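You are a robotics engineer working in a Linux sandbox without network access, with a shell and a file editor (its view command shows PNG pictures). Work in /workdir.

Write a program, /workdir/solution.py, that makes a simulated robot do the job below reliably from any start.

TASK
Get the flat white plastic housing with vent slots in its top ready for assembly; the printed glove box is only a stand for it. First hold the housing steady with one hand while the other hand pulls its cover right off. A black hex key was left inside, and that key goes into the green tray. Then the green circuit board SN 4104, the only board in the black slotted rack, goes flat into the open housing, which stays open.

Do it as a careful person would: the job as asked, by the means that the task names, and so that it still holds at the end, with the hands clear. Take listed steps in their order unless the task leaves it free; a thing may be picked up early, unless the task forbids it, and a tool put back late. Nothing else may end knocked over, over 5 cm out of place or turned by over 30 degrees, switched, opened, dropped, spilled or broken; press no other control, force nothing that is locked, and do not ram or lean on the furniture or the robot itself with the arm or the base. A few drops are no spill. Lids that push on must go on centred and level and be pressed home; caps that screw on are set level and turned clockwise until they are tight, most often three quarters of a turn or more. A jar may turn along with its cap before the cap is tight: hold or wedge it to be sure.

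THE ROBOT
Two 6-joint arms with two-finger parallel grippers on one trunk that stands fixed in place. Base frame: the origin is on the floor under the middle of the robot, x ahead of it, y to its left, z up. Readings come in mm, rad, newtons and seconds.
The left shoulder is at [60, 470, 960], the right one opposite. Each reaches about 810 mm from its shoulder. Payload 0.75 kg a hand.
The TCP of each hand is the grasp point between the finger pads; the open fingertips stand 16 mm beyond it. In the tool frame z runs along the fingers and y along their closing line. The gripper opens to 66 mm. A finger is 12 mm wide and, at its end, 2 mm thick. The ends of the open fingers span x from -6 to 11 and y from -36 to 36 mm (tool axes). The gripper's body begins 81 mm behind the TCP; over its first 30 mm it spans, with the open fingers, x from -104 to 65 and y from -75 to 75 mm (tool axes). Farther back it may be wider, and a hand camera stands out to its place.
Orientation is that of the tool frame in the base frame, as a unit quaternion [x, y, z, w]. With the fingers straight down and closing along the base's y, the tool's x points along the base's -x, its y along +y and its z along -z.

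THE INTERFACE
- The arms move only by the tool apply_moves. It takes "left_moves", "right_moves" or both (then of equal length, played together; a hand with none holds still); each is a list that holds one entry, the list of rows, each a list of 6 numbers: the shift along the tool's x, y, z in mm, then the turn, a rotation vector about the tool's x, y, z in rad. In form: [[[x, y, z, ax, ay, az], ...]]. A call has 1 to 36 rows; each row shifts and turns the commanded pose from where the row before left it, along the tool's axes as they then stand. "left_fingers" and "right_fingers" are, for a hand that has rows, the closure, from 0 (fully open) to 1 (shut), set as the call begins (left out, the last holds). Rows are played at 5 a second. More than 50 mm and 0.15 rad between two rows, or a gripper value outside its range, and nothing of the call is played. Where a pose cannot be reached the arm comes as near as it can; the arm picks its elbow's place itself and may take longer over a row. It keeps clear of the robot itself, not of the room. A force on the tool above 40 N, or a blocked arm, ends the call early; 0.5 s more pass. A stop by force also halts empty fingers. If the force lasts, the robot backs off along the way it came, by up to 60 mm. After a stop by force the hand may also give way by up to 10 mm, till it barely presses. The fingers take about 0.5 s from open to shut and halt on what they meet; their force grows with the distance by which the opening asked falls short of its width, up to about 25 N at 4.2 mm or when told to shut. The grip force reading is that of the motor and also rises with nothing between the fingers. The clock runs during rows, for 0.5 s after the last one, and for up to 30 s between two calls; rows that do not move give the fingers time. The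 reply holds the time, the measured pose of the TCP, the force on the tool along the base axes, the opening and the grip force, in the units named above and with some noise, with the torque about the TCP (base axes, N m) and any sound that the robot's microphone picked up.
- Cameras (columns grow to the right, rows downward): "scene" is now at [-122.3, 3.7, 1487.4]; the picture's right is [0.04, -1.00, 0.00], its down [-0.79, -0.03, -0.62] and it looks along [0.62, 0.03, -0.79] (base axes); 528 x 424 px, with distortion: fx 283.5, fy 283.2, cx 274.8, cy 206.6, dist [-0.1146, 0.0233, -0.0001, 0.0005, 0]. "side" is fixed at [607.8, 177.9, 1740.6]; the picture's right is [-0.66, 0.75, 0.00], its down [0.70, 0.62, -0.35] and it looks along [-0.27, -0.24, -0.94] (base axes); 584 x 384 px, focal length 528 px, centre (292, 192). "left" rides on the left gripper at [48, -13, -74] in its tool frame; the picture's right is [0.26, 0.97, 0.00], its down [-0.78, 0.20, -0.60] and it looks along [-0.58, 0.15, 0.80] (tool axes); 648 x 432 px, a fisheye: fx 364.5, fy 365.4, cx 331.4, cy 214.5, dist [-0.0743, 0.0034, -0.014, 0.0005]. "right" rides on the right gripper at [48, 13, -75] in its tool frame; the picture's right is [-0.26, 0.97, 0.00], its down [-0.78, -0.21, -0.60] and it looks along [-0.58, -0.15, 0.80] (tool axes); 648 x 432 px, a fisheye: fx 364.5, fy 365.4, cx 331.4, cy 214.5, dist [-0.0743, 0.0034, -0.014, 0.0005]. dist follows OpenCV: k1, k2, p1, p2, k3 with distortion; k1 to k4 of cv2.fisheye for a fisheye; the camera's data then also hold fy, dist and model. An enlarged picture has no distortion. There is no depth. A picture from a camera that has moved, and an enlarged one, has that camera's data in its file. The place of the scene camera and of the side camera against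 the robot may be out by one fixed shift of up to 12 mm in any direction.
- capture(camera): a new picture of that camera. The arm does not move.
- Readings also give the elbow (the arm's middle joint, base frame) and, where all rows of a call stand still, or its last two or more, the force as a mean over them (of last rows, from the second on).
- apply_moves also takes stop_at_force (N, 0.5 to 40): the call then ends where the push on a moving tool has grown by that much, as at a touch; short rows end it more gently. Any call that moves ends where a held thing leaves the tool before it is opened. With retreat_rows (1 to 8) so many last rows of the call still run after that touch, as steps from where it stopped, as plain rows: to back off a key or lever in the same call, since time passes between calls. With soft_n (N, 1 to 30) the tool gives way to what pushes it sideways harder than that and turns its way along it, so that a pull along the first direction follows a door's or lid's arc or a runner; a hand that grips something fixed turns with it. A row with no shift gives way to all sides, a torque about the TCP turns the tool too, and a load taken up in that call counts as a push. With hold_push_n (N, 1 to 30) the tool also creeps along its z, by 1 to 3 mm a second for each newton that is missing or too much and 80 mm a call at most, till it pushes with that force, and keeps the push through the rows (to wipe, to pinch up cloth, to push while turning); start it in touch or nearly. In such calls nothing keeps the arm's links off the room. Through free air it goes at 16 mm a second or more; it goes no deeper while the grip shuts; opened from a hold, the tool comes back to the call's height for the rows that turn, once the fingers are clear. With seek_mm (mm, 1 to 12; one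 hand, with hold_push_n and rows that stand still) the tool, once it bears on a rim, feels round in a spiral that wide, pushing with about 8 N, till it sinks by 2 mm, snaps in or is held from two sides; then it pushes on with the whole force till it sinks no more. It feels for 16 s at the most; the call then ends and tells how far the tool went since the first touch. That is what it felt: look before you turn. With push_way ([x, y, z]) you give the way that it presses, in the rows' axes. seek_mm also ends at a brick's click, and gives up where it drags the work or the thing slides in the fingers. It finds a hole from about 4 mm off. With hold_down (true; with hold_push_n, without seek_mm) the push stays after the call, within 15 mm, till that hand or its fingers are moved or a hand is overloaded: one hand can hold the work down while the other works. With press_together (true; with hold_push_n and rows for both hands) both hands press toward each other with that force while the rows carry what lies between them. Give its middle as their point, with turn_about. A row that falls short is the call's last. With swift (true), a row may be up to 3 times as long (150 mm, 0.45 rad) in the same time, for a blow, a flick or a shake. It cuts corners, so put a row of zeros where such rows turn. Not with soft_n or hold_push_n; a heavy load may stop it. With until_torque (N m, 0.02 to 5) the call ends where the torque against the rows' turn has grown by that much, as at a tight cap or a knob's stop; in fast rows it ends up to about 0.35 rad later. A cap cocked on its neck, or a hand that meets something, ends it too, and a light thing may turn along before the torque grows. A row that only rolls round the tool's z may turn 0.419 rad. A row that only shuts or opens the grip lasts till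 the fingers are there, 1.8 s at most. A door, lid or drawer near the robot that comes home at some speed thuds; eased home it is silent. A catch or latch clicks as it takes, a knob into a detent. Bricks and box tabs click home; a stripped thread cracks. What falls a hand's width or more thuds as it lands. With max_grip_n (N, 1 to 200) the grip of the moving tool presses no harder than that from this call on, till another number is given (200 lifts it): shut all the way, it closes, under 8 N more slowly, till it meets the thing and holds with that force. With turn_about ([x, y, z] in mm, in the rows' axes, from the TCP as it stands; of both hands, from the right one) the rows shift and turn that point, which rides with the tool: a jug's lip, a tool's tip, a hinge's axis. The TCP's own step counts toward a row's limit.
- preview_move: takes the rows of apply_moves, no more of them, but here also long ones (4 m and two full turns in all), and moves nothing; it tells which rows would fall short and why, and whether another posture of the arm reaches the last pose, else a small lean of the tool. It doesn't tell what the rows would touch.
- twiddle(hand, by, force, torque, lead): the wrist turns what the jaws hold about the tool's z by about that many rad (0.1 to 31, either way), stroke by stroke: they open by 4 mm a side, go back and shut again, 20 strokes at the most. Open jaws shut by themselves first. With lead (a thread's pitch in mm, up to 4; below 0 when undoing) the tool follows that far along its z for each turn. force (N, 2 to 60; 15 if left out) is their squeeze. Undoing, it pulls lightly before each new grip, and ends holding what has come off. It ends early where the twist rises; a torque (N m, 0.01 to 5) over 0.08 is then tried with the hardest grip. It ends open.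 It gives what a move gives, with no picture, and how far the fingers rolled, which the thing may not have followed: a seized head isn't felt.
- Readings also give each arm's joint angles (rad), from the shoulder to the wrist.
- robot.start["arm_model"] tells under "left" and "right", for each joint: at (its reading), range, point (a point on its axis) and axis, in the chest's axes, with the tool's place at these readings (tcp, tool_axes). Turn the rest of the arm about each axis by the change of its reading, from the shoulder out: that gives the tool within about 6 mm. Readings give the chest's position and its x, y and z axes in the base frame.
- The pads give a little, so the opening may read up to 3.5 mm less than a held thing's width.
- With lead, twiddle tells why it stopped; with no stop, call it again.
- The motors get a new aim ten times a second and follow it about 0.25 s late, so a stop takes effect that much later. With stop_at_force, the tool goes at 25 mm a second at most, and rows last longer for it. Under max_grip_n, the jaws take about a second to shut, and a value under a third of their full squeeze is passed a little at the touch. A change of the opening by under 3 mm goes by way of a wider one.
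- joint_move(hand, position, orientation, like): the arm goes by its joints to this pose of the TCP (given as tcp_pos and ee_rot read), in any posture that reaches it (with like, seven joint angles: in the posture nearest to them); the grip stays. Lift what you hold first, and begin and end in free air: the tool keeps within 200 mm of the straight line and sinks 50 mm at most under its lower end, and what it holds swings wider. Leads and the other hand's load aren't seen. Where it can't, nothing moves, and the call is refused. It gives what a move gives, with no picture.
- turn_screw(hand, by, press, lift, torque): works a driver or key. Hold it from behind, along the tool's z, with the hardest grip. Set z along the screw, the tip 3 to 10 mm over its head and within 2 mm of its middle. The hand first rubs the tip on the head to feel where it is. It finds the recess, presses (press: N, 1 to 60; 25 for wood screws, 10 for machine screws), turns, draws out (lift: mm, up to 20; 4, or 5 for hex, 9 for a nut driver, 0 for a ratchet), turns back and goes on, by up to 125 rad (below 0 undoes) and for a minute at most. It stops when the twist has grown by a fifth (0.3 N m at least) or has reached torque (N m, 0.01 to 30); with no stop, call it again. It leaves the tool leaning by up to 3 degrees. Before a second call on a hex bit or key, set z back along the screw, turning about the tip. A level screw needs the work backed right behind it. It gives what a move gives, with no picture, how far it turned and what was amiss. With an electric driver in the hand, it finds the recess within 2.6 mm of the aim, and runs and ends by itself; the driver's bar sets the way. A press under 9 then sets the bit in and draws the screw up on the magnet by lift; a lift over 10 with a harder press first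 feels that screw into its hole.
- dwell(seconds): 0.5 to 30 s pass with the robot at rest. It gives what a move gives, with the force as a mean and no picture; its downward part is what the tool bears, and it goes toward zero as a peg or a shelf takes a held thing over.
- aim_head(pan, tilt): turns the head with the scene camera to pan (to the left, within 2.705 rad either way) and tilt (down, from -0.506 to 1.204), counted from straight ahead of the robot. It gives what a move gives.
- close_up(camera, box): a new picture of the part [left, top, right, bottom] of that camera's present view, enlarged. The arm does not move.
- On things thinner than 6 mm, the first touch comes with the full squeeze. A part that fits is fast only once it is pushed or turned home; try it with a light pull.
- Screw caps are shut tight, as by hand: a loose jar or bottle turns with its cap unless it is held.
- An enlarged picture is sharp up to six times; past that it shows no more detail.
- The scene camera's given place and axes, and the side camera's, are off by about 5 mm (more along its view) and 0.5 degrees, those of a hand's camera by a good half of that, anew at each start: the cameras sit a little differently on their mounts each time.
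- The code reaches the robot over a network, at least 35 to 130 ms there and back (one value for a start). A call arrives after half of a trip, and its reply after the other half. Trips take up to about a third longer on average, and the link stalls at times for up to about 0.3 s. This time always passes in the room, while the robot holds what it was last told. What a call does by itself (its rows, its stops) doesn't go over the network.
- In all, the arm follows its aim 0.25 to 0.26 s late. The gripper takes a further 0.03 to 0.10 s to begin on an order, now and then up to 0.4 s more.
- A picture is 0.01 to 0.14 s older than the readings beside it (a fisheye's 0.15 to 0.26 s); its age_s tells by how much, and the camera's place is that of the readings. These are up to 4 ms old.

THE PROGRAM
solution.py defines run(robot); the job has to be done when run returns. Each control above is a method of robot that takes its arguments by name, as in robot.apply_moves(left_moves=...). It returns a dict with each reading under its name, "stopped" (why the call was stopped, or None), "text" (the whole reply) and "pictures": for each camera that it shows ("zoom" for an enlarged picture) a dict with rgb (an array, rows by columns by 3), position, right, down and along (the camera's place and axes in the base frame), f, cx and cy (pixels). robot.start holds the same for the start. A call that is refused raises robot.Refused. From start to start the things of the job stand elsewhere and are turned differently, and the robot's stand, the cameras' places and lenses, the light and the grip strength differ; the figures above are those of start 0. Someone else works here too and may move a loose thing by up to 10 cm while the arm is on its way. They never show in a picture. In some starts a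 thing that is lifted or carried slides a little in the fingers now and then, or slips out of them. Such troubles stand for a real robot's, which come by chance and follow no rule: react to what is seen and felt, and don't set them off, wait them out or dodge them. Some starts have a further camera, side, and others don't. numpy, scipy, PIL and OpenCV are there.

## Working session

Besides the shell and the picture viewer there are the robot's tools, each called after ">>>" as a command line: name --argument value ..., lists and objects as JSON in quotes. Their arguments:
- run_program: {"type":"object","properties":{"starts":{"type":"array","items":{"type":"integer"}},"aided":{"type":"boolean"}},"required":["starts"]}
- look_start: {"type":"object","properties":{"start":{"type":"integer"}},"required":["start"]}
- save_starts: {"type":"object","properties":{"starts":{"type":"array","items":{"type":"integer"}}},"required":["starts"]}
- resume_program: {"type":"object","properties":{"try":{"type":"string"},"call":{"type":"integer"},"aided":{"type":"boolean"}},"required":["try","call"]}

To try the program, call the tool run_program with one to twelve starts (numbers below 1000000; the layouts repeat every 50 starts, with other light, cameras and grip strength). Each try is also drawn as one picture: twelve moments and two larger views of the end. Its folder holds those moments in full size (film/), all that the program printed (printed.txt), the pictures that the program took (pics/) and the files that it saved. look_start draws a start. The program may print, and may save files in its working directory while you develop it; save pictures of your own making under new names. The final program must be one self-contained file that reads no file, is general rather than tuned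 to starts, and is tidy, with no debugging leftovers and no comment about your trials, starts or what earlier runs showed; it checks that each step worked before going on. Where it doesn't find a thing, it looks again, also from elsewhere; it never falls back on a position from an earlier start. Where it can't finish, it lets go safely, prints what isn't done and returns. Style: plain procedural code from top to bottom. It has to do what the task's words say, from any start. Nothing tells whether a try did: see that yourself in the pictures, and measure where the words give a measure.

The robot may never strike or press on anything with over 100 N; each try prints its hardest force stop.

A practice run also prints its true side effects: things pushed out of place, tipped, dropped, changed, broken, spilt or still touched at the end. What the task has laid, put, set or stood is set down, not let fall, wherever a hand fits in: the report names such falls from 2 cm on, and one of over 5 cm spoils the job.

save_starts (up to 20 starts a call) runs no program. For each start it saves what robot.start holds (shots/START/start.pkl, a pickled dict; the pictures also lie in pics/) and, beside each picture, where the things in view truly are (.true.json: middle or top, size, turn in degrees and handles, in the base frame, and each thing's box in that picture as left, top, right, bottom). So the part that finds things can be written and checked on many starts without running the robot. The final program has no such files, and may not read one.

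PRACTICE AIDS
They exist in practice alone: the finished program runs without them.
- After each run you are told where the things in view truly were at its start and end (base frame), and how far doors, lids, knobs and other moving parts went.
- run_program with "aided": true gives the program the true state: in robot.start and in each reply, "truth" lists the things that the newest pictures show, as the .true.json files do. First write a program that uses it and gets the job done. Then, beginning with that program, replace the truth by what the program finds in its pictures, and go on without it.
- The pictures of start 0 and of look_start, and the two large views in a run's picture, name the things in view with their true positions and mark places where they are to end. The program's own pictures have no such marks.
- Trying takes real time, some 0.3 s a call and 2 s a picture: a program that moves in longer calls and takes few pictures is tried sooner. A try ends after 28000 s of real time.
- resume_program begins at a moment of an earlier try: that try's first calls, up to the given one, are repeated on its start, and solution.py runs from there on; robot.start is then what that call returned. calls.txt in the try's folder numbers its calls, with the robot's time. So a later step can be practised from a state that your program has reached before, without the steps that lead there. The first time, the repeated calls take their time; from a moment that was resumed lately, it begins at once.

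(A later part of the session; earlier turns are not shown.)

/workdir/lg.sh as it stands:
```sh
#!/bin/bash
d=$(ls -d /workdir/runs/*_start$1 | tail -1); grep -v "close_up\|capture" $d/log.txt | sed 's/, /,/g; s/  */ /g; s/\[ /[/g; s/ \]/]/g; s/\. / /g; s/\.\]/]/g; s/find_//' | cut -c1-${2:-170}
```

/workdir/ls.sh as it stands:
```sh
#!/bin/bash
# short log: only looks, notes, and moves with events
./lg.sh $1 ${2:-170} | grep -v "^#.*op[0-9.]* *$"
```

>>> run_program --starts '[123,124,127,128,130,133,134,135,136,138,140,141]' --aided true

```text
start 123: the program ran to its end; ended at 313 s after 187 calls; force stops 0; side effects: none; picture: runs/041_start123/film.png
truly, at the start (base frame, mm): board housing middle [340.0, 50.0, 880.0], turned -90.0 degrees; green pass tray top [338.0, 277.0, 804.0], turned 123.0 degrees; circuit board middle [359.0, -220.0, 868.0], turned -90.0 degrees; near housing well top [340.0, 50.0, 870.0], turned -90.0 degrees; housing cover middle [340.0, 50.0, 897.0], turned -90.0 degrees; pass tray middle [338.0, 277.0, 812.0], turned 123.0 degrees; box of nitrile gloves middle [340.0, 50.0, 833.0], turned -90.0 degrees; radio module middle [532.0, 175.0, 819.0], turned -2.0 degrees; board rack middle [340.0, -220.0, 830.0], turned -90.0 degrees; parts tray middle [532.0, 80.0, 811.0], turned -90.0 degrees; belt direction switch middle [578.0, 350.0, 886.0], turned to -25.0 degrees (shut -25.0, open 25.0); belt stop button middle [590.0, 410.0, 868.0], slid to -0.0 (shut 0.0, open 4.0); shuttle switch middle [653.0, 350.0, 886.0], turned to -25.0 degrees (shut -25.0, open 25.0); belt start button middle [590.0, 465.0, 868.0], slid to -0.0 (shut 0.0, open 4.0); reset button middle [662.0, 410.0, 868.0], slid to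 -0.0 (shut 0.0, open 4.0); firmware button middle [585.0, -345.0, 833.0], slid to -0.0 (shut 0.0, open 4.0)
truly, at the end (base frame, mm): board housing middle [335.0, 47.0, 880.0], turned -90.0 degrees; hex key middle [340.0, 278.0, 806.0], turned -89.0 degrees; green pass tray top [339.0, 276.0, 804.0], turned 123.0 degrees; circuit board middle [333.0, 44.0, 878.0], turned -90.0 degrees; near housing well top [335.0, 47.0, 870.0], turned -90.0 degrees; housing cover middle [371.0, 536.0, 803.0], turned -61.0 degrees; main switch middle [595.0, 535.0, 874.0], turned to 90.0 degrees (shut 0.0, open 90.0); pass tray middle [339.0, 276.0, 812.0], turned 123.0 degrees; belt start button middle [590.0, 465.0, 868.0], slid to -0.0 (shut 0.0, open 4.0)
truly, parts that move: belt direction switch turns from -25 (shut) to 25 (open) degrees: -25 at the start, -25 to -25 on the way, -25 at the end; belt stop button slides from 0 (shut) to 4 (open) mm: -0 at the start, -0 to -0 on the way, -0 at the end; shuttle switch turns from -25 (shut) to 25 (open) degrees: -25 at the start, -25 to -25 on the way, -25 at the end; belt start button slides from 0 (shut) to 4 (open) mm: -0 at the start, -0 to -0 on the way, -0 at the end; reset button slides from 0 (shut) to 4 (open) mm: -0 at the start, -0 to -0 on the way, -0 at the end; firmware button slides from 0 (shut) to 4 (open) mm: -0 at the start, -0 to -0 on the way, -0 at the end; main switch turns from 0 (shut) to 90 (open) degrees: 90 at the start, 90 to 90 on the way, 90 at the end; belt speed dial turns from 0 (shut) to 180 (open) degrees: 90 at the start, 90 to 90 on the way, 90 at the end
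Done: the cover is off, the key is in the tray and the board lies in the housing.

start 124: the program ran to its end; ended at 350 s after 197 calls; force stops 0; side effects: none; picture: runs/041_start124/film.png
truly, at the start (base frame, mm): board housing middle [440.0, -4.0, 880.0], turned -90.0 degrees; green pass tray top [429.0, 322.0, 804.0], turned -127.0 degrees; circuit board middle [459.0, -274.0, 868.0], turned -90.0 degrees; near housing well top [440.0, -4.0, 870.0], turned -90.0 degrees; housing cover middle [440.0, -4.0, 897.0], turned -90.0 degrees; box of nitrile gloves middle [440.0, -4.0, 833.0], turned -90.0 degrees; pass tray middle [429.0, 322.0, 812.0], turned -127.0 degrees; board rack middle [440.0, -274.0, 830.0], turned -90.0 degrees; radio module middle [632.0, 121.0, 819.0], turned -2.0 degrees; parts tray middle [632.0, 26.0, 811.0], turned -90.0 degrees; belt direction switch middle [628.0, 400.0, 886.0], turned to -25.0 degrees (shut -25.0, open 25.0); firmware button middle [635.0, -295.0, 833.0], slid to -0.0 (shut 0.0, open 4.0)
truly, at the end (base frame, mm): board housing middle [443.0, -6.0, 880.0], turned -88.0 degrees; hex key middle [431.0, 318.0, 806.0], turned -90.0 degrees; green pass tray top [429.0, 322.0, 804.0], turned -127.0 degrees; circuit board middle [439.0, -7.0, 878.0], turned -88.0 degrees; near housing well top [443.0, -6.0, 870.0], turned -88.0 degrees; housing cover middle [418.0, 595.0, 803.0], turned -77.0 degrees; pass tray middle [429.0, 322.0, 812.0], turned -127.0 degrees
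truly, parts that move: belt direction switch turns from -25 (shut) to 25 (open) degrees: -25 at the start, -25 to -25 on the way, -25 at the end; firmware button slides from 0 (shut) to 4 (open) mm: -0 at the start, -0 to -0 on the way, -0 at the end; shuttle switch turns from -25 (shut) to 25 (open) degrees: -25 at the start, -25 to -25 on the way, -25 at the end; belt stop button slides from 0 (shut) to 4 (open) mm: -0 at the start, -0 to -0 on the way, -0 at the end; reset button slides from 0 (shut) to 4 (open) mm: -0 at the start, -0 to -0 on the way, -0 at the end; belt start button slides from 0 (shut) to 4 (open) mm: -0 at the start, -0 to -0 on the way, -0 at the end; main switch turns from 0 (shut) to 90 (open) degrees: 90 at the start, 90 to 90 on the way, 90 at the end; kitchen scale tare button slides from 0 (shut) to 2 (open) mm: -0 at the start, -0 to -0 on the way, -0 at the end
Done: the cover is off, the key is in the tray and the board lies in the housing.

start 127: the program ran to its end; ended at 311 s after 187 calls; force stops 0; side effects: none; picture: runs/041_start127/film.png
truly, at the start (base frame, mm): board housing middle [359.0, 50.0, 880.0], turned -90.0 degrees; green pass tray top [364.0, 295.0, 804.0], turned 13.0 degrees; circuit board middle [378.0, -220.0, 868.0], turned -90.0 degrees; near housing well top [359.0, 50.0, 870.0], turned -90.0 degrees; housing cover middle [359.0, 50.0, 897.0], turned -90.0 degrees; board rack middle [359.0, -220.0, 830.0], turned -90.0 degrees; box of nitrile gloves middle [359.0, 50.0, 833.0], turned -90.0 degrees; pass tray middle [364.0, 295.0, 812.0], turned 13.0 degrees; parts tray middle [551.0, 80.0, 811.0], turned -90.0 degrees; radio module middle [551.0, 175.0, 819.0],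 turned -2.0 degrees; firmware button middle [635.0, -345.0, 833.0], slid to -0.0 (shut 0.0, open 4.0); belt direction switch middle [628.0, 350.0, 886.0], turned to -25.0 degrees (shut -25.0, open 25.0)
truly, at the end (base frame, mm): board housing middle [359.0, 47.0, 880.0], turned -89.0 degrees; hex key middle [368.0, 291.0, 806.0], turned -90.0 degrees; green pass tray top [365.0, 294.0, 804.0], turned 13.0 degrees; circuit board middle [360.0, 44.0, 878.0], turned -89.0 degrees; near housing well top [359.0, 47.0, 870.0], turned -89.0 degrees; housing cover middle [410.0, 536.0, 803.0], turned -60.0 degrees; pass tray middle [365.0, 294.0, 812.0], turned 13.0 degrees
truly, parts that move: firmware button slides from 0 (shut) to 4 (open) mm: -0 at the start, -0 to -0 on the way, -0 at the end; belt direction switch turns from -25 (shut) to 25 (open) degrees: -25 at the start, -25 to -25 on the way, -25 at the end; belt stop button slides from 0 (shut) to 4 (open) mm: -0 at the start, -0 to -0 on the way, -0 at the end; shuttle switch turns from -25 (shut) to 25 (open) degrees: -25 at the start, -25 to -25 on the way, -25 at the end; belt start button slides from 0 (shut) to 4 (open) mm: -0 at the start, -0 to -0 on the way, -0 at the end; reset button slides from 0 (shut) to 4 (open) mm: -0 at the start, -0 to -0 on the way, -0 at the end; main switch turns from 0 (shut) to 90 (open) degrees: 90 at the start, 90 to 90 on the way, 90 at the end; belt speed dial turns from 0 (shut) to 180 (open) degrees: 90 at the start, 90 to 90 on the way, 90 at the end
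Done: the cover is off, the key is in the tray and the board lies in the housing.

start 128: the program ran to its end; ended at 320 s after 190 calls; force stops 0; side effects: none; picture: runs/041_start128/film.png
truly, at the start (base frame, mm): board housing middle [440.0, 98.0, 880.0], turned -90.0 degrees; green pass tray top [425.0, 409.0, 804.0], turned -27.0 degrees; circuit board middle [459.0, -172.0, 868.0], turned -90.0 degrees; near housing well top [440.0, 98.0, 870.0], turned -90.0 degrees; housing cover middle [440.0, 98.0, 897.0], turned -90.0 degrees; box of nitrile gloves middle [440.0, 98.0, 833.0], turned -90.0 degrees; board rack middle [440.0, -172.0, 830.0], turned -90.0 degrees; pass tray middle [425.0, 409.0, 812.0], turned -27.0 degrees; belt direction switch middle [628.0, 350.0, 886.0], turned to -25.0 degrees (shut -25.0, open 25.0); radio module middle [632.0, 223.0, 819.0], turned -2.0 degrees
truly, at the end (base frame, mm): board housing middle [426.0, 64.0, 880.0], turned -87.0 degrees; hex key middle [426.0, 406.0, 806.0], turned -89.0 degrees; green pass tray top [425.0, 409.0, 804.0], turned -27.0 degrees; circuit board middle [421.0, 61.0, 878.0], turned -87.0 degrees; near housing well top [426.0, 64.0, 870.0], turned -87.0 degrees; housing cover middle [441.0, 665.0, 803.0], turned -72.0 degrees; pass tray middle [425.0, 409.0, 812.0], turned -27.0 degrees
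truly, parts that move: belt direction switch turns from -25 (shut) to 25 (open) degrees: -25 at the start, -25 to -25 on the way, -25 at the end; belt stop button slides from 0 (shut) to 4 (open) mm: -0 at the start, -0 to -0 on the way, -0 at the end; shuttle switch turns from -25 (shut) to 25 (open) degrees: -25 at the start, -25 to -25 on the way, -25 at the end; belt start button slides from 0 (shut) to 4 (open) mm: -0 at the start, -0 to -0 on the way, -0 at the end; reset button slides from 0 (shut) to 4 (open) mm: -0 at the start, -0 to -0 on the way, -0 at the end; belt speed dial turns from 0 (shut) to 180 (open) degrees: 90 at the start, 90 to 90 on the way, 90 at the end; firmware button slides from 0 (shut) to 4 (open) mm: -0 at the start, -0 to -0 on the way, -0 at the end; main switch turns from 0 (shut) to 90 (open) degrees: 90 at the start, 90 to 90 on the way, 90 at the end
Done: the cover is off, the key is in the tray and the board lies in the housing.

start 130: the program ran to its end; ended at 397 s after 263 calls; force stops 0; side effects: none; picture: runs/041_start130/film.png
truly, at the start (base frame, mm): board housing middle [440.0, 49.0, 880.0], turned -90.0 degrees; green pass tray top [408.0, 267.0, 804.0], turned -15.0 degrees; circuit board middle [458.0, -221.0, 868.0], turned -90.0 degrees; near housing well top [440.0, 49.0, 870.0], turned -90.0 degrees; board rack middle [440.0, -221.0, 830.0], turned -90.0 degrees; housing cover middle [440.0, 49.0, 897.0], turned -90.0 degrees; pass tray middle [408.0, 267.0, 812.0], turned -15.0 degrees; box of nitrile gloves middle [440.0, 49.0, 833.0], turned -90.0 degrees; belt direction switch middle [628.0, 300.0, 886.0], turned to -25.0 degrees (shut -25.0, open 25.0); radio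 module middle [632.0, 174.0, 819.0], turned -2.0 degrees; belt stop button middle [640.0, 360.0, 868.0], slid to -0.0 (shut 0.0, open 4.0); belt start button middle [640.0, 415.0, 868.0], slid to -0.0 (shut 0.0, open 4.0); shuttle switch middle [703.0, 300.0, 886.0], turned to -25.0 degrees (shut -25.0, open 25.0); parts tray middle [632.0, 79.0, 811.0], turned -90.0 degrees; reset button middle [712.0, 360.0, 868.0], slid to -0.0 (shut 0.0, open 4.0); main switch middle [645.0, 485.0, 874.0], turned to 90.0 degrees (shut 0.0, open 90.0)
truly, at the end (base frame, mm): board housing middle [439.0, 30.0, 880.0], turned -85.0 degrees; hex key middle [408.0, 264.0, 806.0], turned -87.0 degrees; green pass tray top [409.0, 265.0, 804.0], turned -15.0 degrees; circuit board middle [436.0, 29.0, 878.0], turned -86.0 degrees; near housing well top [439.0, 30.0, 870.0], turned -85.0 degrees; housing cover middle [424.0, 526.0, 803.0], turned -78.0 degrees
truly, parts that move: belt direction switch turns from -25 (shut) to 25 (open) degrees: -25 at the start, -25 to -25 on the way, -25 at the end; belt stop button slides from 0 (shut) to 4 (open) mm: -0 at the start, -0 to -0 on the way, -0 at the end; belt start button slides from 0 (shut) to 4 (open) mm: -0 at the start, -0 to -0 on the way, -0 at the end; shuttle switch turns from -25 (shut) to 25 (open) degrees: -25 at the start, -25 to -25 on the way, -25 at the end; reset button slides from 0 (shut) to 4 (open) mm: -0 at the start, -0 to -0 on the way, -0 at the end; main switch turns from 0 (shut) to 90 (open) degrees: 90 at the start, 90 to 90 on the way, 90 at the end; firmware button slides from 0 (shut) to 4 (open) mm: -0 at the start, -0 to -0 on the way, -0 at the end; belt speed dial turns from 0 (shut) to 180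 (open) degrees: 90 at the start, 90 to 90 on the way, 90 at the end
Done: the cover is off, the key is in the tray and the board lies in the housing.

start 133: the program ran to its end; ended at 320 s after 183 calls; force stops 0; side effects: none; picture: runs/041_start133/film.png
truly, at the start (base frame, mm): board housing middle [417.0, 50.0, 880.0], turned -90.0 degrees; green pass tray top [478.0, 343.0, 804.0], turned 176.0 degrees; circuit board middle [435.0, -220.0, 868.0], turned -90.0 degrees; near housing well top [417.0, 50.0, 870.0], turned -90.0 degrees; housing cover middle [417.0, 50.0, 897.0], turned -90.0 degrees; box of nitrile gloves middle [417.0, 50.0, 833.0], turned -90.0 degrees; board rack middle [417.0, -220.0, 830.0], turned -90.0 degrees; pass tray middle [478.0, 343.0, 812.0], turned 176.0 degrees; radio module middle [609.0, 175.0, 819.0], turned -2.0 degrees; parts tray middle [609.0, 80.0, 811.0], turned -90.0 degrees; belt direction switch middle [678.0, 350.0, 886.0], turned to -25.0 degrees (shut -25.0, open 25.0); belt stop button middle [690.0, 410.0, 868.0], slid to -0.0 (shut 0.0, open 4.0); shuttle switch middle [753.0, 350.0, 886.0], turned to -25.0 degrees (shut -25.0, open 25.0); firmware button middle [685.0, -345.0, 833.0], slid to -0.0 (shut 0.0, open 4.0)
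truly, at the end (base frame, mm): board housing middle [420.0, 44.0, 880.0], turned -88.0 degrees; hex key middle [475.0, 342.0, 806.0], turned -88.0 degrees; green pass tray top [480.0, 342.0, 804.0], turned 176.0 degrees; circuit board middle [418.0, 41.0, 878.0], turned -88.0 degrees; near housing well top [420.0, 44.0, 870.0], turned -88.0 degrees; housing cover middle [473.0, 594.0, 803.0], turned -61.0 degrees
truly, parts that move: belt direction switch turns from -25 (shut) to 25 (open) degrees: -25 at the start, -25 to -25 on the way, -25 at the end; belt stop button slides from 0 (shut) to 4 (open) mm: -0 at the start, -0 to -0 on the way, -0 at the end; shuttle switch turns from -25 (shut) to 25 (open) degrees: -25 at the start, -25 to -25 on the way, -25 at the end; firmware button slides from 0 (shut) to 4 (open) mm: -0 at the start, -0 to -0 on the way, -0 at the end; belt start button slides from 0 (shut) to 4 (open) mm: -0 at the start, -0 to -0 on the way, -0 at the end; reset button slides from 0 (shut) to 4 (open) mm: -0 at the start, -0 to -0 on the way, -0 at the end; belt speed dial turns from 0 (shut) to 180 (open) degrees: 90 at the start, 90 to 90 on the way, 90 at the end; main switch turns from 0 (shut) to 90 (open) degrees: 90 at the start, 90 to 90 on the way, 90 at the end
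Done: the cover is off, the key is in the tray and the board lies in the housing.

start 134: the program ran to its end; ended at 386 s after 229 calls; force stops 0; side effects: none; picture: runs/041_start134/film.png
truly, at the start (base frame, mm): board housing middle [440.0, 54.0, 880.0], turned -90.0 degrees; green pass tray top [450.0, 287.0, 804.0], turned -74.0 degrees; circuit board middle [458.0, -216.0, 868.0], turned -90.0 degrees; near housing well top [440.0, 54.0, 870.0], turned -90.0 degrees; pass tray middle [450.0, 287.0, 812.0], turned -74.0 degrees; housing cover middle [440.0, 54.0, 897.0], turned -90.0 degrees; box of nitrile gloves middle [440.0, 54.0, 833.0], turned -90.0 degrees; board rack middle [440.0, -216.0, 830.0], turned -90.0 degrees; radio module middle [632.0, 179.0, 819.0], turned -2.0 degrees; belt direction switch middle [628.0, 400.0, 886.0], turned to -25.0 degrees (shut -25.0, open 25.0); parts tray middle [632.0, 84.0, 811.0], turned -90.0 degrees; belt stop button middle [640.0, 460.0, 868.0], slid to -0.0 (shut 0.0, open 4.0); shuttle switch middle [703.0, 400.0, 886.0], turned to -25.0 degrees (shut -25.0, open 25.0); belt start button middle [640.0, 515.0, 868.0], slid to -0.0 (shut 0.0, open 4.0); firmware button middle [635.0, -295.0, 833.0], slid to -0.0 (shut 0.0, open 4.0); reset button middle [712.0, 460.0, 868.0], slid to -0.0 (shut 0.0, open 4.0)
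truly, at the end (base frame, mm): board housing middle [430.0, 41.0, 880.0], turned -89.0 degrees; hex key middle [449.0, 285.0, 806.0], turned -89.0 degrees; green pass tray top [450.0, 287.0, 804.0], turned -74.0 degrees; circuit board middle [431.0, 41.0, 878.0], turned 91.0 degrees; near housing well top [430.0, 41.0, 870.0], turned -89.0 degrees; housing cover middle [429.0, 541.0, 803.0], turned -76.0 degrees
truly, parts that move: belt direction switch turns from -25 (shut) to 25 (open) degrees: -25 at the start, -25 to -25 on the way, -25 at the end; belt stop button slides from 0 (shut) to 4 (open) mm: -0 at the start, -0 to -0 on the way, -0 at the end; shuttle switch turns from -25 (shut) to 25 (open) degrees: -25 at the start, -25 to -25 on the way, -25 at the end; belt start button slides from 0 (shut) to 4 (open) mm: -0 at the start, -0 to -0 on the way, -0 at the end; firmware button slides from 0 (shut) to 4 (open) mm: -0 at the start, -0 to -0 on the way, -0 at the end; reset button slides from 0 (shut) to 4 (open) mm: -0 at the start, -0 to -0 on the way, -0 at the end; belt speed dial turns from 0 (shut) to 180 (open) degrees: 90 at the start, 90 to 90 on the way, 90 at the end; main switch turns from 0 (shut) to 90 (open) degrees: 90 at the start, 90 to 90 on the way, 90 at the end
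Trouble: the right hand has lost what it held.
Done: the cover is off, the key is in the tray and the board lies in the housing.

start 135: the program ran to its end; ended at 533 s after 289 calls; force stops 0; side effects: none; picture: runs/041_start135/film.png
truly, at the start (base frame, mm): board housing middle [490.0, 2.0, 880.0], turned -90.0 degrees; green pass tray top [438.0, 307.0, 804.0], turned -62.0 degrees; circuit board middle [508.0, -268.0, 868.0], turned -90.0 degrees; near housing well top [490.0, 2.0, 870.0], turned -90.0 degrees; housing cover middle [490.0, 2.0, 897.0], turned -90.0 degrees; box of nitrile gloves middle [490.0, 2.0, 833.0], turned -90.0 degrees; pass tray middle [438.0, 307.0, 812.0], turned -62.0 degrees; board rack middle [490.0, -268.0, 830.0], turned -90.0 degrees; radio module middle [682.0, 127.0, 819.0], turned -2.0 degrees; belt direction switch middle [678.0, 350.0, 886.0], turned to -25.0 degrees (shut -25.0, open 25.0)
truly, at the end (base frame, mm): board housing middle [485.0, -17.0, 880.0], turned -91.0 degrees; hex key middle [439.0, 307.0, 806.0], turned -91.0 degrees; green pass tray top [439.0, 306.0, 804.0], turned -62.0 degrees; circuit board middle [481.0, -17.0, 878.0], turned 90.0 degrees; near housing well top [485.0, -17.0, 870.0], turned -91.0 degrees; housing cover middle [456.0, 574.0, 803.0], turned -76.0 degrees
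truly, parts that move: belt direction switch turns from -25 (shut) to 25 (open) degrees: -25 at the start, -25 to -25 on the way, -25 at the end; shuttle switch turns from -25 (shut) to 25 (open) degrees: -25 at the start, -25 to -25 on the way, -25 at the end; belt stop button slides from 0 (shut) to 4 (open) mm: -0 at the start, -0 to -0 on the way, -0 at the end; reset button slides from 0 (shut) to 4 (open) mm: -0 at the start, -0 to -0 on the way, -0 at the end; belt start button slides from 0 (shut) to 4 (open) mm: -0 at the start, -0 to -0 on the way, -0 at the end; belt speed dial turns from 0 (shut) to 180 (open) degrees: 90 at the start, 90 to 90 on the way, 90 at the end; firmware button slides from 0 (shut) to 4 (open) mm: -0 at the start, -0 to -0 on the way, -0 at the end; main switch turns from 0 (shut) to 90 (open) degrees: 90 at the start, 90 to 90 on the way, 90 at the end
Trouble: the left hand has lost what it held.
Trouble: the left hand has lost what it held.
Trouble: the right hand has lost what it held.
Trouble: the right hand cannot get a view of [480.   0. 897.].
Done: the cover is off, the key is in the tray and the board lies in the housing.

start 136: the program ran to its end; ended at 322 s after 192 calls; force stops 0; side effects: none; picture: runs/041_start136/film.png
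truly, at the start (base frame, mm): board housing middle [440.0, -7.0, 880.0], turned -90.0 degrees; green pass tray top [430.0, 289.0, 804.0], turned 160.0 degrees; circuit board middle [458.0, -277.0, 868.0], turned -90.0 degrees; near housing well top [440.0, -7.0, 870.0], turned -90.0 degrees; housing cover middle [440.0, -7.0, 897.0], turned -90.0 degrees; box of nitrile gloves middle [440.0, -7.0, 833.0], turned -90.0 degrees; board rack middle [440.0, -277.0, 830.0], turned -90.0 degrees; pass tray middle [430.0, 289.0, 812.0], turned 160.0 degrees; parts tray middle [632.0, 23.0, 811.0], turned -90.0 degrees; firmware button middle [635.0, -345.0, 833.0], slid to -0.0 (shut 0.0, open 4.0); belt direction switch middle [628.0, 350.0, 886.0], turned to -25.0 degrees (shut -25.0, open 25.0); radio module middle [632.0, 118.0, 819.0], turned -2.0 degrees
truly, at the end (base frame, mm): board housing middle [449.0, -14.0, 880.0], turned -88.0 degrees; hex key middle [433.0, 290.0, 806.0], turned -89.0 degrees; green pass tray top [431.0, 289.0, 804.0], turned 160.0 degrees; circuit board middle [449.0, -16.0, 878.0], turned -89.0 degrees; near housing well top [449.0, -14.0, 870.0], turned -88.0 degrees; housing cover middle [424.0, 551.0, 803.0], turned -75.0 degrees
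truly, parts that move: firmware button slides from 0 (shut) to 4 (open) mm: -0 at the start, -0 to -0 on the way, -0 at the end; belt direction switch turns from -25 (shut) to 25 (open) degrees: -25 at the start, -25 to -25 on the way, -25 at the end; shuttle switch turns from -25 (shut) to 25 (open) degrees: -25 at the start, -25 to -25 on the way, -25 at the end; belt stop button slides from 0 (shut) to 4 (open) mm: -0 at the start, -0 to -0 on the way, -0 at the end; reset button slides from 0 (shut) to 4 (open) mm: -0 at the start, -0 to -0 on the way, -0 at the end; belt start button slides from 0 (shut) to 4 (open) mm: -0 at the start, -0 to -0 on the way, -0 at the end; main switch turns from 0 (shut) to 90 (open) degrees: 90 at the start, 90 to 90 on the way, 90 at the end; belt speed dial turns from 0 (shut) to 180 (open) degrees: 90 at the start, 90 to 90 on the way, 90 at the end
Done: the cover is off, the key is in the tray and the board lies in the housing.

start 138: the program ran to its end; ended at 318 s after 190 calls; force stops 0; side effects: none; picture: runs/041_start138/film.png
truly, at the start (base frame, mm): board housing middle [390.0, 94.0, 880.0], turned -90.0 degrees; green pass tray top [435.0, 392.0, 804.0], turned -175.0 degrees; circuit board middle [409.0, -176.0, 868.0], turned -90.0 degrees; near housing well top [390.0, 94.0, 870.0], turned -90.0 degrees; housing cover middle [390.0, 94.0, 897.0], turned -90.0 degrees; box of nitrile gloves middle [390.0, 94.0, 833.0], turned -90.0 degrees; board rack middle [390.0, -176.0, 830.0], turned -90.0 degrees; pass tray middle [435.0, 392.0, 812.0], turned -175.0 degrees; belt direction switch middle [578.0, 350.0, 886.0], turned to -25.0 degrees (shut -25.0, open 25.0); parts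 tray middle [582.0, 124.0, 811.0], turned -90.0 degrees; radio module middle [582.0, 219.0, 819.0], turned -2.0 degrees; belt stop button middle [590.0, 410.0, 868.0], slid to -0.0 (shut 0.0, open 4.0)
truly, at the end (base frame, mm): board housing middle [375.0, 70.0, 880.0], turned -88.0 degrees; hex key middle [439.0, 395.0, 806.0], turned -89.0 degrees; green pass tray top [436.0, 391.0, 804.0], turned -175.0 degrees; circuit board middle [376.0, 69.0, 878.0], turned -89.0 degrees; near housing well top [375.0, 70.0, 870.0], turned -88.0 degrees; housing cover middle [402.0, 649.0, 803.0], turned -74.0 degrees; pass tray middle [436.0, 391.0, 812.0], turned -175.0 degrees; main switch middle [595.0, 535.0, 874.0], turned to 90.0 degrees (shut 0.0, open 90.0)
truly, parts that move: belt direction switch turns from -25 (shut) to 25 (open) degrees: -25 at the start, -25 to -25 on the way, -25 at the end; belt stop button slides from 0 (shut) to 4 (open) mm: -0 at the start, -0 to -0 on the way, -0 at the end; shuttle switch turns from -25 (shut) to 25 (open) degrees: -25 at the start, -25 to -25 on the way, -25 at the end; belt start button slides from 0 (shut) to 4 (open) mm: -0 at the start, -0 to -0 on the way, -0 at the end; reset button slides from 0 (shut) to 4 (open) mm: -0 at the start, -0 to -0 on the way, -0 at the end; belt speed dial turns from 0 (shut) to 180 (open) degrees: 90 at the start, 90 to 90 on the way, 90 at the end; firmware button slides from 0 (shut) to 4 (open) mm: -0 at the start, -0 to -0 on the way, -0 at the end; main switch turns from 0 (shut) to 90 (open) degrees: 90 at the start, 90 to 90 on the way, 90 at the end
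Done: the cover is off, the key is in the tray and the board lies in the housing.

start 140: the program ran to its end; ended at 323 s after 195 calls; force stops 0; side effects: none; picture: runs/041_start140/film.png
truly, at the start (base frame, mm): board housing middle [440.0, -49.0, 880.0], turned -90.0 degrees; green pass tray top [390.0, 168.0, 804.0], turned -114.0 degrees; circuit board middle [458.0, -319.0, 868.0], turned -90.0 degrees; near housing well top [440.0, -49.0, 870.0], turned -90.0 degrees; housing cover middle [440.0, -49.0, 897.0], turned -90.0 degrees; pass tray middle [390.0, 168.0, 812.0], turned -114.0 degrees; board rack middle [440.0, -319.0, 830.0], turned -90.0 degrees; box of nitrile gloves middle [440.0, -49.0, 833.0], turned -90.0 degrees; radio module middle [632.0, 76.0, 819.0], turned -2.0 degrees; firmware button middle [635.0, -345.0, 833.0], slid to -0.0 (shut 0.0, open 4.0); belt direction switch middle [628.0, 350.0, 886.0], turned to -25.0 degrees (shut -25.0, open 25.0); parts tray middle [632.0, -19.0, 811.0], turned -90.0 degrees
truly, at the end (base frame, mm): board housing middle [441.0, -54.0, 880.0], turned -89.0 degrees; hex key middle [392.0, 170.0, 806.0], turned -90.0 degrees; green pass tray top [390.0, 168.0, 804.0], turned -114.0 degrees; circuit board middle [442.0, -53.0, 878.0], turned -89.0 degrees; near housing well top [441.0, -54.0, 870.0], turned -89.0 degrees; housing cover middle [415.0, 424.0, 803.0], turned -75.0 degrees; board rack middle [440.0, -319.0, 830.0], turned -90.0 degrees
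truly, parts that move: firmware button slides from 0 (shut) to 4 (open) mm: -0 at the start, -0 to -0 on the way, -0 at the end; belt direction switch turns from -25 (shut) to 25 (open) degrees: -25 at the start, -25 to -25 on the way, -25 at the end; shuttle switch turns from -25 (shut) to 25 (open) degrees: -25 at the start, -25 to -25 on the way, -25 at the end; belt stop button slides from 0 (shut) to 4 (open) mm: -0 at the start, -0 to -0 on the way, -0 at the end; reset button slides from 0 (shut) to 4 (open) mm: -0 at the start, -0 to -0 on the way, -0 at the end; belt start button slides from 0 (shut) to 4 (open) mm: -0 at the start, -0 to -0 on the way, -0 at the end; belt speed dial turns from 0 (shut) to 180 (open) degrees: 90 at the start, 90 to 90 on the way, 90 at the end; main switch turns from 0 (shut) to 90 (open) degrees: 90 at the start, 90 to 90 on the way, 90 at the end
Done: the cover is off, the key is in the tray and the board lies in the housing.

start 141: the program ran to its end; ended at 333 s after 188 calls; force stops 0; side effects: none; picture: runs/041_start141/film.png
truly, at the start (base frame, mm): board housing middle [490.0, 46.0, 880.0], turned -90.0 degrees; green pass tray top [516.0, 358.0, 804.0], turned -72.0 degrees; circuit board middle [508.0, -224.0, 868.0], turned -90.0 degrees; near housing well top [490.0, 46.0, 870.0], turned -90.0 degrees; housing cover middle [490.0, 46.0, 897.0], turned -90.0 degrees; box of nitrile gloves middle [490.0, 46.0, 833.0], turned -90.0 degrees; board rack middle [490.0, -224.0, 830.0], turned -90.0 degrees; pass tray middle [516.0, 358.0, 812.0], turned -72.0 degrees; parts tray middle [682.0, 76.0, 811.0], turned -90.0 degrees; firmware button middle [685.0, -295.0, 833.0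], slid to -0.0 (shut 0.0, open 4.0); radio module middle [682.0, 171.0, 819.0], turned -2.0 degrees
truly, at the end (base frame, mm): board housing middle [486.0, 16.0, 880.0], turned -88.0 degrees; hex key middle [515.0, 358.0, 806.0], turned -89.0 degrees; green pass tray top [517.0, 358.0, 804.0], turned -71.0 degrees; circuit board middle [485.0, 18.0, 878.0], turned -87.0 degrees; near housing well top [486.0, 16.0, 870.0], turned -88.0 degrees; housing cover middle [477.0, 600.0, 803.0], turned -76.0 degrees
truly, parts that move: firmware button slides from 0 (shut) to 4 (open) mm: -0 at the start, -0 to -0 on the way, -0 at the end; belt direction switch turns from -25 (shut) to 25 (open) degrees: -25 at the start, -25 to -25 on the way, -25 at the end; shuttle switch turns from -25 (shut) to 25 (open) degrees: -25 at the start, -25 to -25 on the way, -25 at the end; belt stop button slides from 0 (shut) to 4 (open) mm: -0 at the start, -0 to -0 on the way, -0 at the end; reset button slides from 0 (shut) to 4 (open) mm: -0 at the start, -0 to -0 on the way, -0 at the end; belt start button slides from 0 (shut) to 4 (open) mm: -0 at the start, -0 to -0 on the way, -0 at the end; belt speed dial turns from 0 (shut) to 180 (open) degrees: 90 at the start, 90 to 90 on the way, 90 at the end; main switch turns from 0 (shut) to 90 (open) degrees: 90 at the start, 90 to 90 on the way, 90 at the end
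Done: the cover is off, the key is in the tray and the board lies in the housing.
```

```bash
cd /workdir && ./ls.sh 130 140 | awk '/== move_key/{exit} {print}' | grep -v "calibrate_mount" | head -70
```

```text
#1 4s l n18 [230 560 1118] lag[0.1 -0.2 2.4] d422 F13 op65.8 H[440,49,880]/-90/0 B[458,-221,868]/-90/0 R[440,-221,830]/-90/0 C[440,49,897]/-
== open_housing
 0 cover [441.1 55.5 910.1] h0.6 t0.5 ('','') 
 1 cover [440.5 55.2 910.4] h0.5 t0.5 ('','') 
 2 cover [436.9 52.4 883.1] h-3.7 t6.7 ('','') 
 = calibrate left [-3.6 -2.8 -27.3] [3.3 -5.9 -4] -> [-1.1 -0.4 -0.3 3.1 1.5 5.5] [2.5 8.2 5.6]
 3 cover [440.9 53.3 910.4] h0.4 t0.4 ('','') H[440,47,880]/-90/0 C[440,47,897]/-90/0
 4 cover [439.9 52.8 911.4] h0.4 t0.5 ('','') 
 5 cover [438.3 49 897.7] h1.1 t0.6 ('','') 
 = calibrate right [-2.5 -3.9 -12.7] [-0.5 0.3 0.7] -> [-0 -0.4 -0.5 -0.2 0.6 0.3] [0.8 5.3 4.9]
#41 52s rP n1 [440 -21 913] lag[-2.8 2.9 -2.3] d505 F20 op3.3 H[440,49,880]/-90/0 C[440,49,897]/-90/0 
#65 74s r n1 [446 -26 913] lag[-3.6 5 -0.7] d516 F15 op2.3 H[442,43,880]/-87/0 C[442,43,897]/-87/0 
#66 76s l n5 [439 150 884] lag[0.5 -0.8 0.2] d401 F5 op56.0 H[442,47,880]/-87/0 C[442,47,897]/-87/0 
 6 cover [441 53 911.3] h3.3 t0.2 ('','') 
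 7 right_wall [440.9 41.1 910.4] h3.4 t0.0 (0.8,'') 
#75 89s r n7 [445 -5 912] lag[-0.3 -0.1 -1.8] d520 F19 op3.2 H[443,65,880]/-88/0 C[443,65,897]/-88/0 
 8 cover [442.4 71.7 912.2] h3.1 t0.4 ('','') 
 9 right_wall None (0.0,'') 
 10 cover [444.7 72.5 909.6] h3.0 t0.4 ('','') 
 11 cover [444.9 72.1 909.4] h2.9 t0.6 ('','') 
 12 cover [440.1 69.3 884] h-1.3 t6.7 ('','') 
 = calibrate left [-3.8 -2.7 -26.3] [3.5 -5.8 -4.1] -> [-1 -0.4 -0.2 3.1 1.5 5.5] [2.4 8.2 5.3]
 13 cover [444.8 71.5 909.8] h2.7 t0.4 ('','') 
 14 cover [444 71 910.8] h2.7 t0.5 ('','') 
 15 cover [441.7 67 897.8] h3.4 t0.9 ('','') 
 = calibrate right [-2.7 -4 -12.6] [-0.7 0.6 0.7] -> [-0 -0.4 -0.5 -0.5 0.4 0.5] [0.4 4.5 4]
#113 133s rP n1 [448 -3 912] lag[-2.6 1.8 -0.9] d520 F22 op2.6 H[445,66,880]/-87/0 C[445,66,897]/-87/0 
#126 146s lP n1 [440 143 884] lag[-1.1 -2.7 0.4] d398 F14 op56.2 C[440,77,897]/-89/0 
#127 148s l n5 [440 167 884] lag[-0.2 -0.5 -0.2] d389 F17 op56.2 C[439,80,897]/-90/0 
#128 150s r n6 [447 24 912] lag[1.2 -0.2 0] d542 F22 op3.3 C[441,93,897]/-89/0 
 16 cover [440.6 99.7 909.6] h1.2 t0.4 ('','') K[443,61,872]/-87/0
 17 right_wall [444.6 67.3 910.4] h3.1 t0.0 (1.0,'') 
== hold_housing
 18 right_wall [444.6 67 910.4] h3.1 t0.0 (1.0,'') 
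 19 tray [410 273.7 827.9] h75.8 t0.0 ((163,163,25687),'') 
 = choose_cover_spot (array([431 ,504.7,810.4]),-75)
== pull_cover
 21 cover [440.5 98.6 908.6] h2.2 t0.1 ('','') 
#158 194s l n6 [439 174 916] lag[-0.2 0.7 -2.4] d375 F16 op5.2 C[440,118,903]/-89/5 
#159 197s l n7 [438 211 948] lag[0.2 -1.2 2.3] d367 F16 op5.2 C[440,155,932]/-89/8 
#160 199s l n6 [438 300 959] lag[0.9 -0 1.3] d366 F11 op5.2 C[440,244,943]/-89/8 
== lay_cover
#161 200s l n4 [437 300 1007] lag[1.2 -0.2 0.2] d370 F10 op5.2 C[439,244,990]/-89/8 
#162 204s l n16 [423 535 988] lag[-0.1 0.5 3.3] d406 F7 op5.2 C[436,482,964]/-76/16 
#163 205s l n2 [423 535 957] lag[-0.4 0.9 1.4] d399 F5 op5.2 C[436,482,933]/-76/16 
#164 207s l n6 [423 536 902] lag[-0.4 0.2 1.4] d390 F18 op5.2 C[434,488,865]/-76/32 
#165 209s l n5 [423 534 880] lag[-0.3 1.4 -1.4] d387 F6 op5.2 C[434,487,843]/-76/32 
#166 210s l n0 [423 534 880] lag[-0.3 2.2 -1.2] d387 F4 op14.3 C[434,487,840]/-76/31 
#167 211s l n0 [423 533 880] lag[0 2.3 -0.9] d387 F4 op30.3 C[433,489,836]/-76/28 
#168 212s l n0 [423 533 878] lag[0.3 2.6 0.5] d387 F4 op65.9 C[432,493,827]/-76/20 
#169 216s lP n13 [425 529 859] lag[-0.9 0.9 0.3] d377 F16 op65.9 H[443,59,880]/-87/0 C[434,490,821]/-76/15 
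#170 219s lP n14 [423 532 830] lag[0.2 1.6 -0.1] d368 F14 op65.9 C[433,491,810]/-76/6 
#171 222s lP n7 [417 562 825] lag[-1.6 1.5 -0.4] d370 F9 op65.9 C[425,520,810]/-77/5 
#172 223s l n5 [419 561 946] lag[-1.5 0.6 -0.8] d409 F8 op65.9 C[424,526,803]/-78/0 G[439,47,833]/-90/0 
#173 226s rP n8 [410 -33 894] lag[0.6 -0.3 -0.4] d499 F21 op3.2 H[429,32,880]/-87/0 
 22 cover None ('','') K[430,32,872]/-87/0
```

```bash
cd /workdir && ./ls.sh 135 140 | awk '/== move_board/{f=1} f' | head -50
```

```text
== move_board
 36 rim [482.4 0.4 911.7] h-0.1 t0.0 (5.9,'') 
 37 board None ((0.42,0.28,5),'') 
 38 board [512.5 -252.8 872.3] h0.7 t0.9 ((0.8,0.99,1),'') 
 = plan_board (38,'right',array([0 , 0.7,-0.7]),35.5,0,0)
 39 rim_close_by [480.5 0.7 910] h1.1 t0.7 (15.7,'') 
 = calibrate right [-1.9 0.3 -1.7] [-0.7 -0.2 1.1] -> [-0.6 -0.3 -0.3 3.5 0.5 5.2] [-0.6 9.8 8]
 40 board [506.5 -252.1 874.8] h0.2 t0.6 ((0.87,0.97,1),'') 
 = plan_board (38,'right',array([0 , 0.7,-0.7]),35.5,0,0)
== pick_board
 41 board [506.9 -251.8 874.9] h-0.0 t0.7 ((0.8,0.79,1),'') 
#231 392s r n0 [526 -236 880] lag[2.2 -4.3 -0] d474 F8 op35.2 B[506,-268,868]/-90/0 
#232 394s r n4 [524 -234 891] lag[2.1 -1.8 0.3] d476 F10 op34.8 B[504,-266,871]/-90/0 
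#233 395s r n4 [522 -232 928] lag[1.3 -1.4 -0.2] d482 F10 op0.2 B[506,-265,842]/-90/27 
Trouble: the right hand has lost what it held.
== move_board
 42 rim [480.4 0.5 911.7] h0.1 t0.0 (5.9,'') 
 43 board None ((0.43,0.26,3),'') 
 44 board [529.4 -255.1 825] h-2.4 t25.5 ((0.66,0.82,3),'') 
 = plan_board (231,'right',array([0.1,-0 ,-1]),23.0,180,12)
Trouble: the right hand cannot get a view of [480 0 897].
 45 rim_close_by [481.8 0.9 911.2] h0.2 t0.4 (9.8,'') 
 = calibrate right [1.4 0.4 -0.5] [0.3 0.2 0.1] -> [-0.6 -0.3 -0.3 3.2 0.5 5.2] [-2.6 10.2 8.9]
 46 board [502.9 -245.8 849.5] h0.2 t27.0 ((0.91,0.99,1),'') 
 47 board [502.6 -245 849.5] h0.3 t27.1 ((0.9,0.99,1),'') 
 = plan_board (94,'right',array([-0 ,-0.5,-0.9]),35.5,180,0)
== pick_board
 48 board [502.1 -245.6 848.8] h0.0 t27.1 ((0.85,0.8,1),'') 
#265 476s r n4 [523 -237 868] lag[-0.3 -0.4 2.5] d537 F8 op35.0 B[506,-266,851]/-89/26 
#266 478s r n7 [522 -236 925] lag[1.1 -1.4 2.7] d553 F9 op35.0 B[506,-264,909]/-89/27 
 49 rim [480.5 0.3 911.7] h0.2 t0.0 (5.9,'') B[506,-264,912]/-89/27
== lower_board
#270 483s r n3 [523 -236 960] lag[-0.5 0.2 0] d566 F9 op35.0 B[507,-265,944]/-89/27 
#272 494s r n47 [457 -15 926] lag[1.6 1.9 1.3] d542 F5 op35.0 B[484,-18,915]/91/1 
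 50 board [477.9 -1.6 921.6] h-178.3 t0.5 ((0.72,0.78,1),'') 
#274 507s r n1 [457 -15 922] lag[1.2 1.3 -0.3] d538 F23 op35.0 B[484,-18,911]/90/1 
#276 510s rP n5 [457 -14 903] lag[1.4 1 0.2] d535 F6 op35.0 B[484,-18,892]/90/1 
#277 512s rP n4 [457 -13 890] lag[1.3 -0.1 -1] d532 F6 op35.0 B[484,-17,879]/90/0 
#279 514s r n0 [457 -12 889] lag[1.3 -1 -1.7] d532 F8 op44.0 B[482,-17,878]/90/0 
 51 rim [479.8 -0.2 911.7] h-0.9 t0.0 (6.3,'') 
 52 board [477.1 -1.1 884.6] h180.0 t0.8 ((0.79,0.83,1),'') 
Done: the cover is off,the key is in the tray and the board lies in the housing.
real time 626.348363161087
```

```bash
cd /workdir && ./lg.sh 130 140 | awk '/calibrate right/{f=1} f' | grep -v "^#[0-9]* [0-9]*s lP" | head -36; ./lg.sh 130 140 | awk '/ 15 cover/{f=1} f' | head -24
```

```text
 = calibrate right [-2.5 -3.9 -12.7] [-0.5 0.3 0.7] -> [-0 -0.4 -0.5 -0.2 0.6 0.3] [0.8 5.3 4.9]
#31 41s r n5 [438 -39 940] lag[2.9 0.2 -4.2] d492 F17 op3.8 
#32 42s r n4 [443 -36 913] lag[-1.7 1.4 -2.7] d493 F15 op3.8 
#33 43s r n1 [441 -34 912] lag[0.1 -0.6 -2] d493 F6 op3.8 
#34 44s r n1 [440 -34 911] lag[0.6 -0.6 -0.9] d492 F6 op3.8 
#35 46s r n3 [441 -26 910] lag[0.2 0.8 0] d499 F16 op3.6 
#36 47s rP n1 [441 -26 911] lag[-0.9 1.4 -0.8] d500 F16 op3.6 
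#38 49s rP n1 [441 -24 912] lag[-1.7 1.7 -1.5] d501 F20 op3.5 
#40 50s rP n1 [440 -22 913] lag[-2 1.6 -2.5] d503 F18 op3.5 
#41 52s rP n1 [440 -21 913] lag[-2.8 2.9 -2.3] d505 F20 op3.3 H[440,49,880]/-90/0 C[440,49,897]/-90/0 
#43 53s rP n1 [441 -20 912] lag[-4 4.2 -2.2] d506 F21 op2.9 
#45 55s rP n1 [441 -19 912] lag[-5.4 5.9 -2.1] d508 F23 op2.5 
#47 57s rP n1 [442 -19 912] lag[-7.3 7.6 -2.2] d509 F25 op2.1 
#49 59s rP n1 [442 -19 912] lag[-8.8 9.5 -2.2] d510 F26 op2.2 
#51 61s rP n1 [442 -18 912] lag[-10.7 11.3 -2.1] d511 F28 op1.7 
#53 63s rP n1 [442 -18 912] lag[-12.5 13.4 -1.8] d513 F30 op1.0 
#55 65s rP n1 [442 -18 912] lag[-14.3 15.6 -1.8] d513 F29 op1.3 
#57 67s rP n1 [442 -18 912] lag[-15.9 17.7 -1.9] d515 F30 op1.0 
#59 69s rP n1 [442 -18 912] lag[-17.7 19.7 -1.8] d516 F33 op0.1 
#61 71s rP n1 [443 -18 912] lag[-19.9 21.8 -2.1] d517 F36 op0.0 
#63 73s rP n1 [443 -18 912] lag[-22.1 23.9 -2.2] d518 F35 op0.0 
#65 74s r n1 [446 -26 913] lag[-3.6 5 -0.7] d516 F15 op2.3 H[442,43,880]/-87/0 C[442,43,897]/-87/0 
#66 76s l n5 [439 150 884] lag[0.5 -0.8 0.2] d401 F5 op56.0 H[442,47,880]/-87/0 C[442,47,897]/-87/0 
#67 77s r n1 [444 -26 915] lag[0.4 -1.5 -1.7] d514 F21 op4.0 
#68 79s r n4 [444 -28 967] lag[0.6 -0.8 -1.9] d524 F8 op4.0 
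#69 81s r n9 [429 -39 983] lag[0.7 -0.4 0.1] d560 F24 op66.0 
 6 cover [441 53 911.3] h3.3 t0.2 ('','') 
 7 right_wall [440.9 41.1 910.4] h3.4 t0.0 (0.8,'') 
#72 84s r n5 [444 -37 936] lag[1.4 -1.2 -0.9] d497 F6 op3.9 
#73 85s r n4 [444 -34 911] lag[1.5 -0.4 -0.9] d494 F5 op3.9 
#74 87s r n3 [444 -26 910] lag[1 0.5 0.7] d501 F17 op3.6 
#75 89s r n7 [445 -5 912] lag[-0.3 -0.1 -1.8] d520 F19 op3.2 H[443,65,880]/-88/0 C[443,65,897]/-88/0 
#76 90s r n1 [445 -8 912] lag[0.2 -1.6 0.2] d517 F22 op3.9 
#77 91s r n4 [444 -9 961] lag[1.3 -1.2 0.5] d528 F8 op3.9 
#78 94s r n9 [432 -54 1035] lag[1.5 -1 -0.9] d568 F8 op65.6 
 8 cover [442.4 71.7 912.2] h3.1 t0.4 ('','') 
 15 cover [441.7 67 897.8] h3.4 t0.9 ('','') 
 = calibrate right [-2.7 -4 -12.6] [-0.7 0.6 0.7] -> [-0 -0.4 -0.5 -0.5 0.4 0.5] [0.4 4.5 4]
#107 126s r n5 [447 -21 940] lag[0.5 0.3 -3.1] d509 F22 op3.1 
#108 128s r n4 [448 -16 912] lag[-0 -0.6 0.4] d508 F6 op3.1 
#109 130s r n3 [447 -8 911] lag[0.3 0.2 0.9] d514 F19 op3.1 
#110 130s rP n1 [446 -6 912] lag[-0.1 0.2 -0.6] d516 F17 op3.2 
#111 132s lP n1 [440 147 885] lag[0.1 -0.8 -0.5] d396 F17 op55.7 
#112 132s rP n1 [447 -4 912] lag[-0.9 1 -0.9] d517 F19 op3.0 
#113 133s rP n1 [448 -3 912] lag[-2.6 1.8 -0.9] d520 F22 op2.6 H[445,66,880]/-87/0 C[445,66,897]/-87/0 
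#114 134s lP n1 [441 148 885] lag[-0.8 -3.4 -0.9] d396 F14 op56.3 
#115 135s rP n1 [448 -3 912] lag[-3.8 3.7 -0.9] d520 F22 op2.1 
#116 136s lP n1 [441 148 885] lag[-1.5 -4.6 -0.8] d396 F13 op56.3 
#117 137s rP n1 [448 -2 912] lag[-5.3 5.6 -0.8] d521 F23 op1.9 
#118 138s lP n1 [441 148 885] lag[-2 -5.9 -0.9] d396 F9 op56.3 
#119 139s rP n1 [448 -2 912] lag[-6.7 7.8 -0.8] d522 F24 op2.0 
#120 140s lP n1 [441 148 885] lag[-2.7 -7.1 -1] d396 F11 op56.3 
#121 141s rP n1 [448 -2 912] lag[-8.3 9.7 -0.8] d523 F25 op1.6 
#122 142s lP n1 [441 148 885] lag[-3.4 -8.3 -1] d396 F12 op56.3 
#123 143s rP n1 [448 -2 912] lag[-9.5 11.7 -0.8] d524 F26 op1.1 
#124 144s lP n1 [441 148 885] lag[-4.1 -9.4 -1] d396 F13 op56.3 
#125 145s rP n1 [441 6 912] lag[-4 5.6 -0.4] d526 F25 op1.6 H[442,61,880]/-87/0 C[440,75,897]/-89/0 heard: pop 
#126 146s lP n1 [440 143 884] lag[-1.1 -2.7 0.4] d398 F14 op56.2 C[440,77,897]/-89/0 
#127 148s l n5 [440 167 884] lag[-0.2 -0.5 -0.2] d389 F17 op56.2 C[439,80,897]/-90/0 
#128 150s r n6 [447 24 912] lag[1.2 -0.2 0] d542 F22 op3.3 C[441,93,897]/-89/0 
```

```bash
cd /workdir && for f in runs/0[2-4][0-9]_*/log.txt; do if grep -q "== hold_housing" $f; then p=$(awk '/== hold_housing/{exit} {print}' $f | grep -c "heard.*pop"); w=$(awk '/== hold_housing/{exit} {print}' $f | grep -c "find_right_wall"); echo "$p $w $f"; fi; done > /tmp/pp.txt; cut -d' ' -f1,2 /tmp/pp.txt | sort | uniq -c; grep -v "^1 1" /tmp/pp.txt | cut -c1-40 | tr '\n' ';'; grep -ho "heard.*" runs/0[2-4][0-9]_*/log.txt | cut -c1-40 | sort | uniq -c | sort -rn | head
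```

```text
      1 0 1
     77 1 1
      2 1 2
      2 1 3
1 2 runs/031_start14/log.txt;0 1 runs/032_start82/log.txt;1 2 runs/034_start37/log.txt;1 3 runs/036_start120/log.txt;1 3 runs/041_start130/log.txt;     94 heard: pop  
      4 heard'][n:],('STOP '+r['stopped'] if r['
      1 heard: thud, thud, thud, thud STOP stopp
      1 heard: thud, thud  
```

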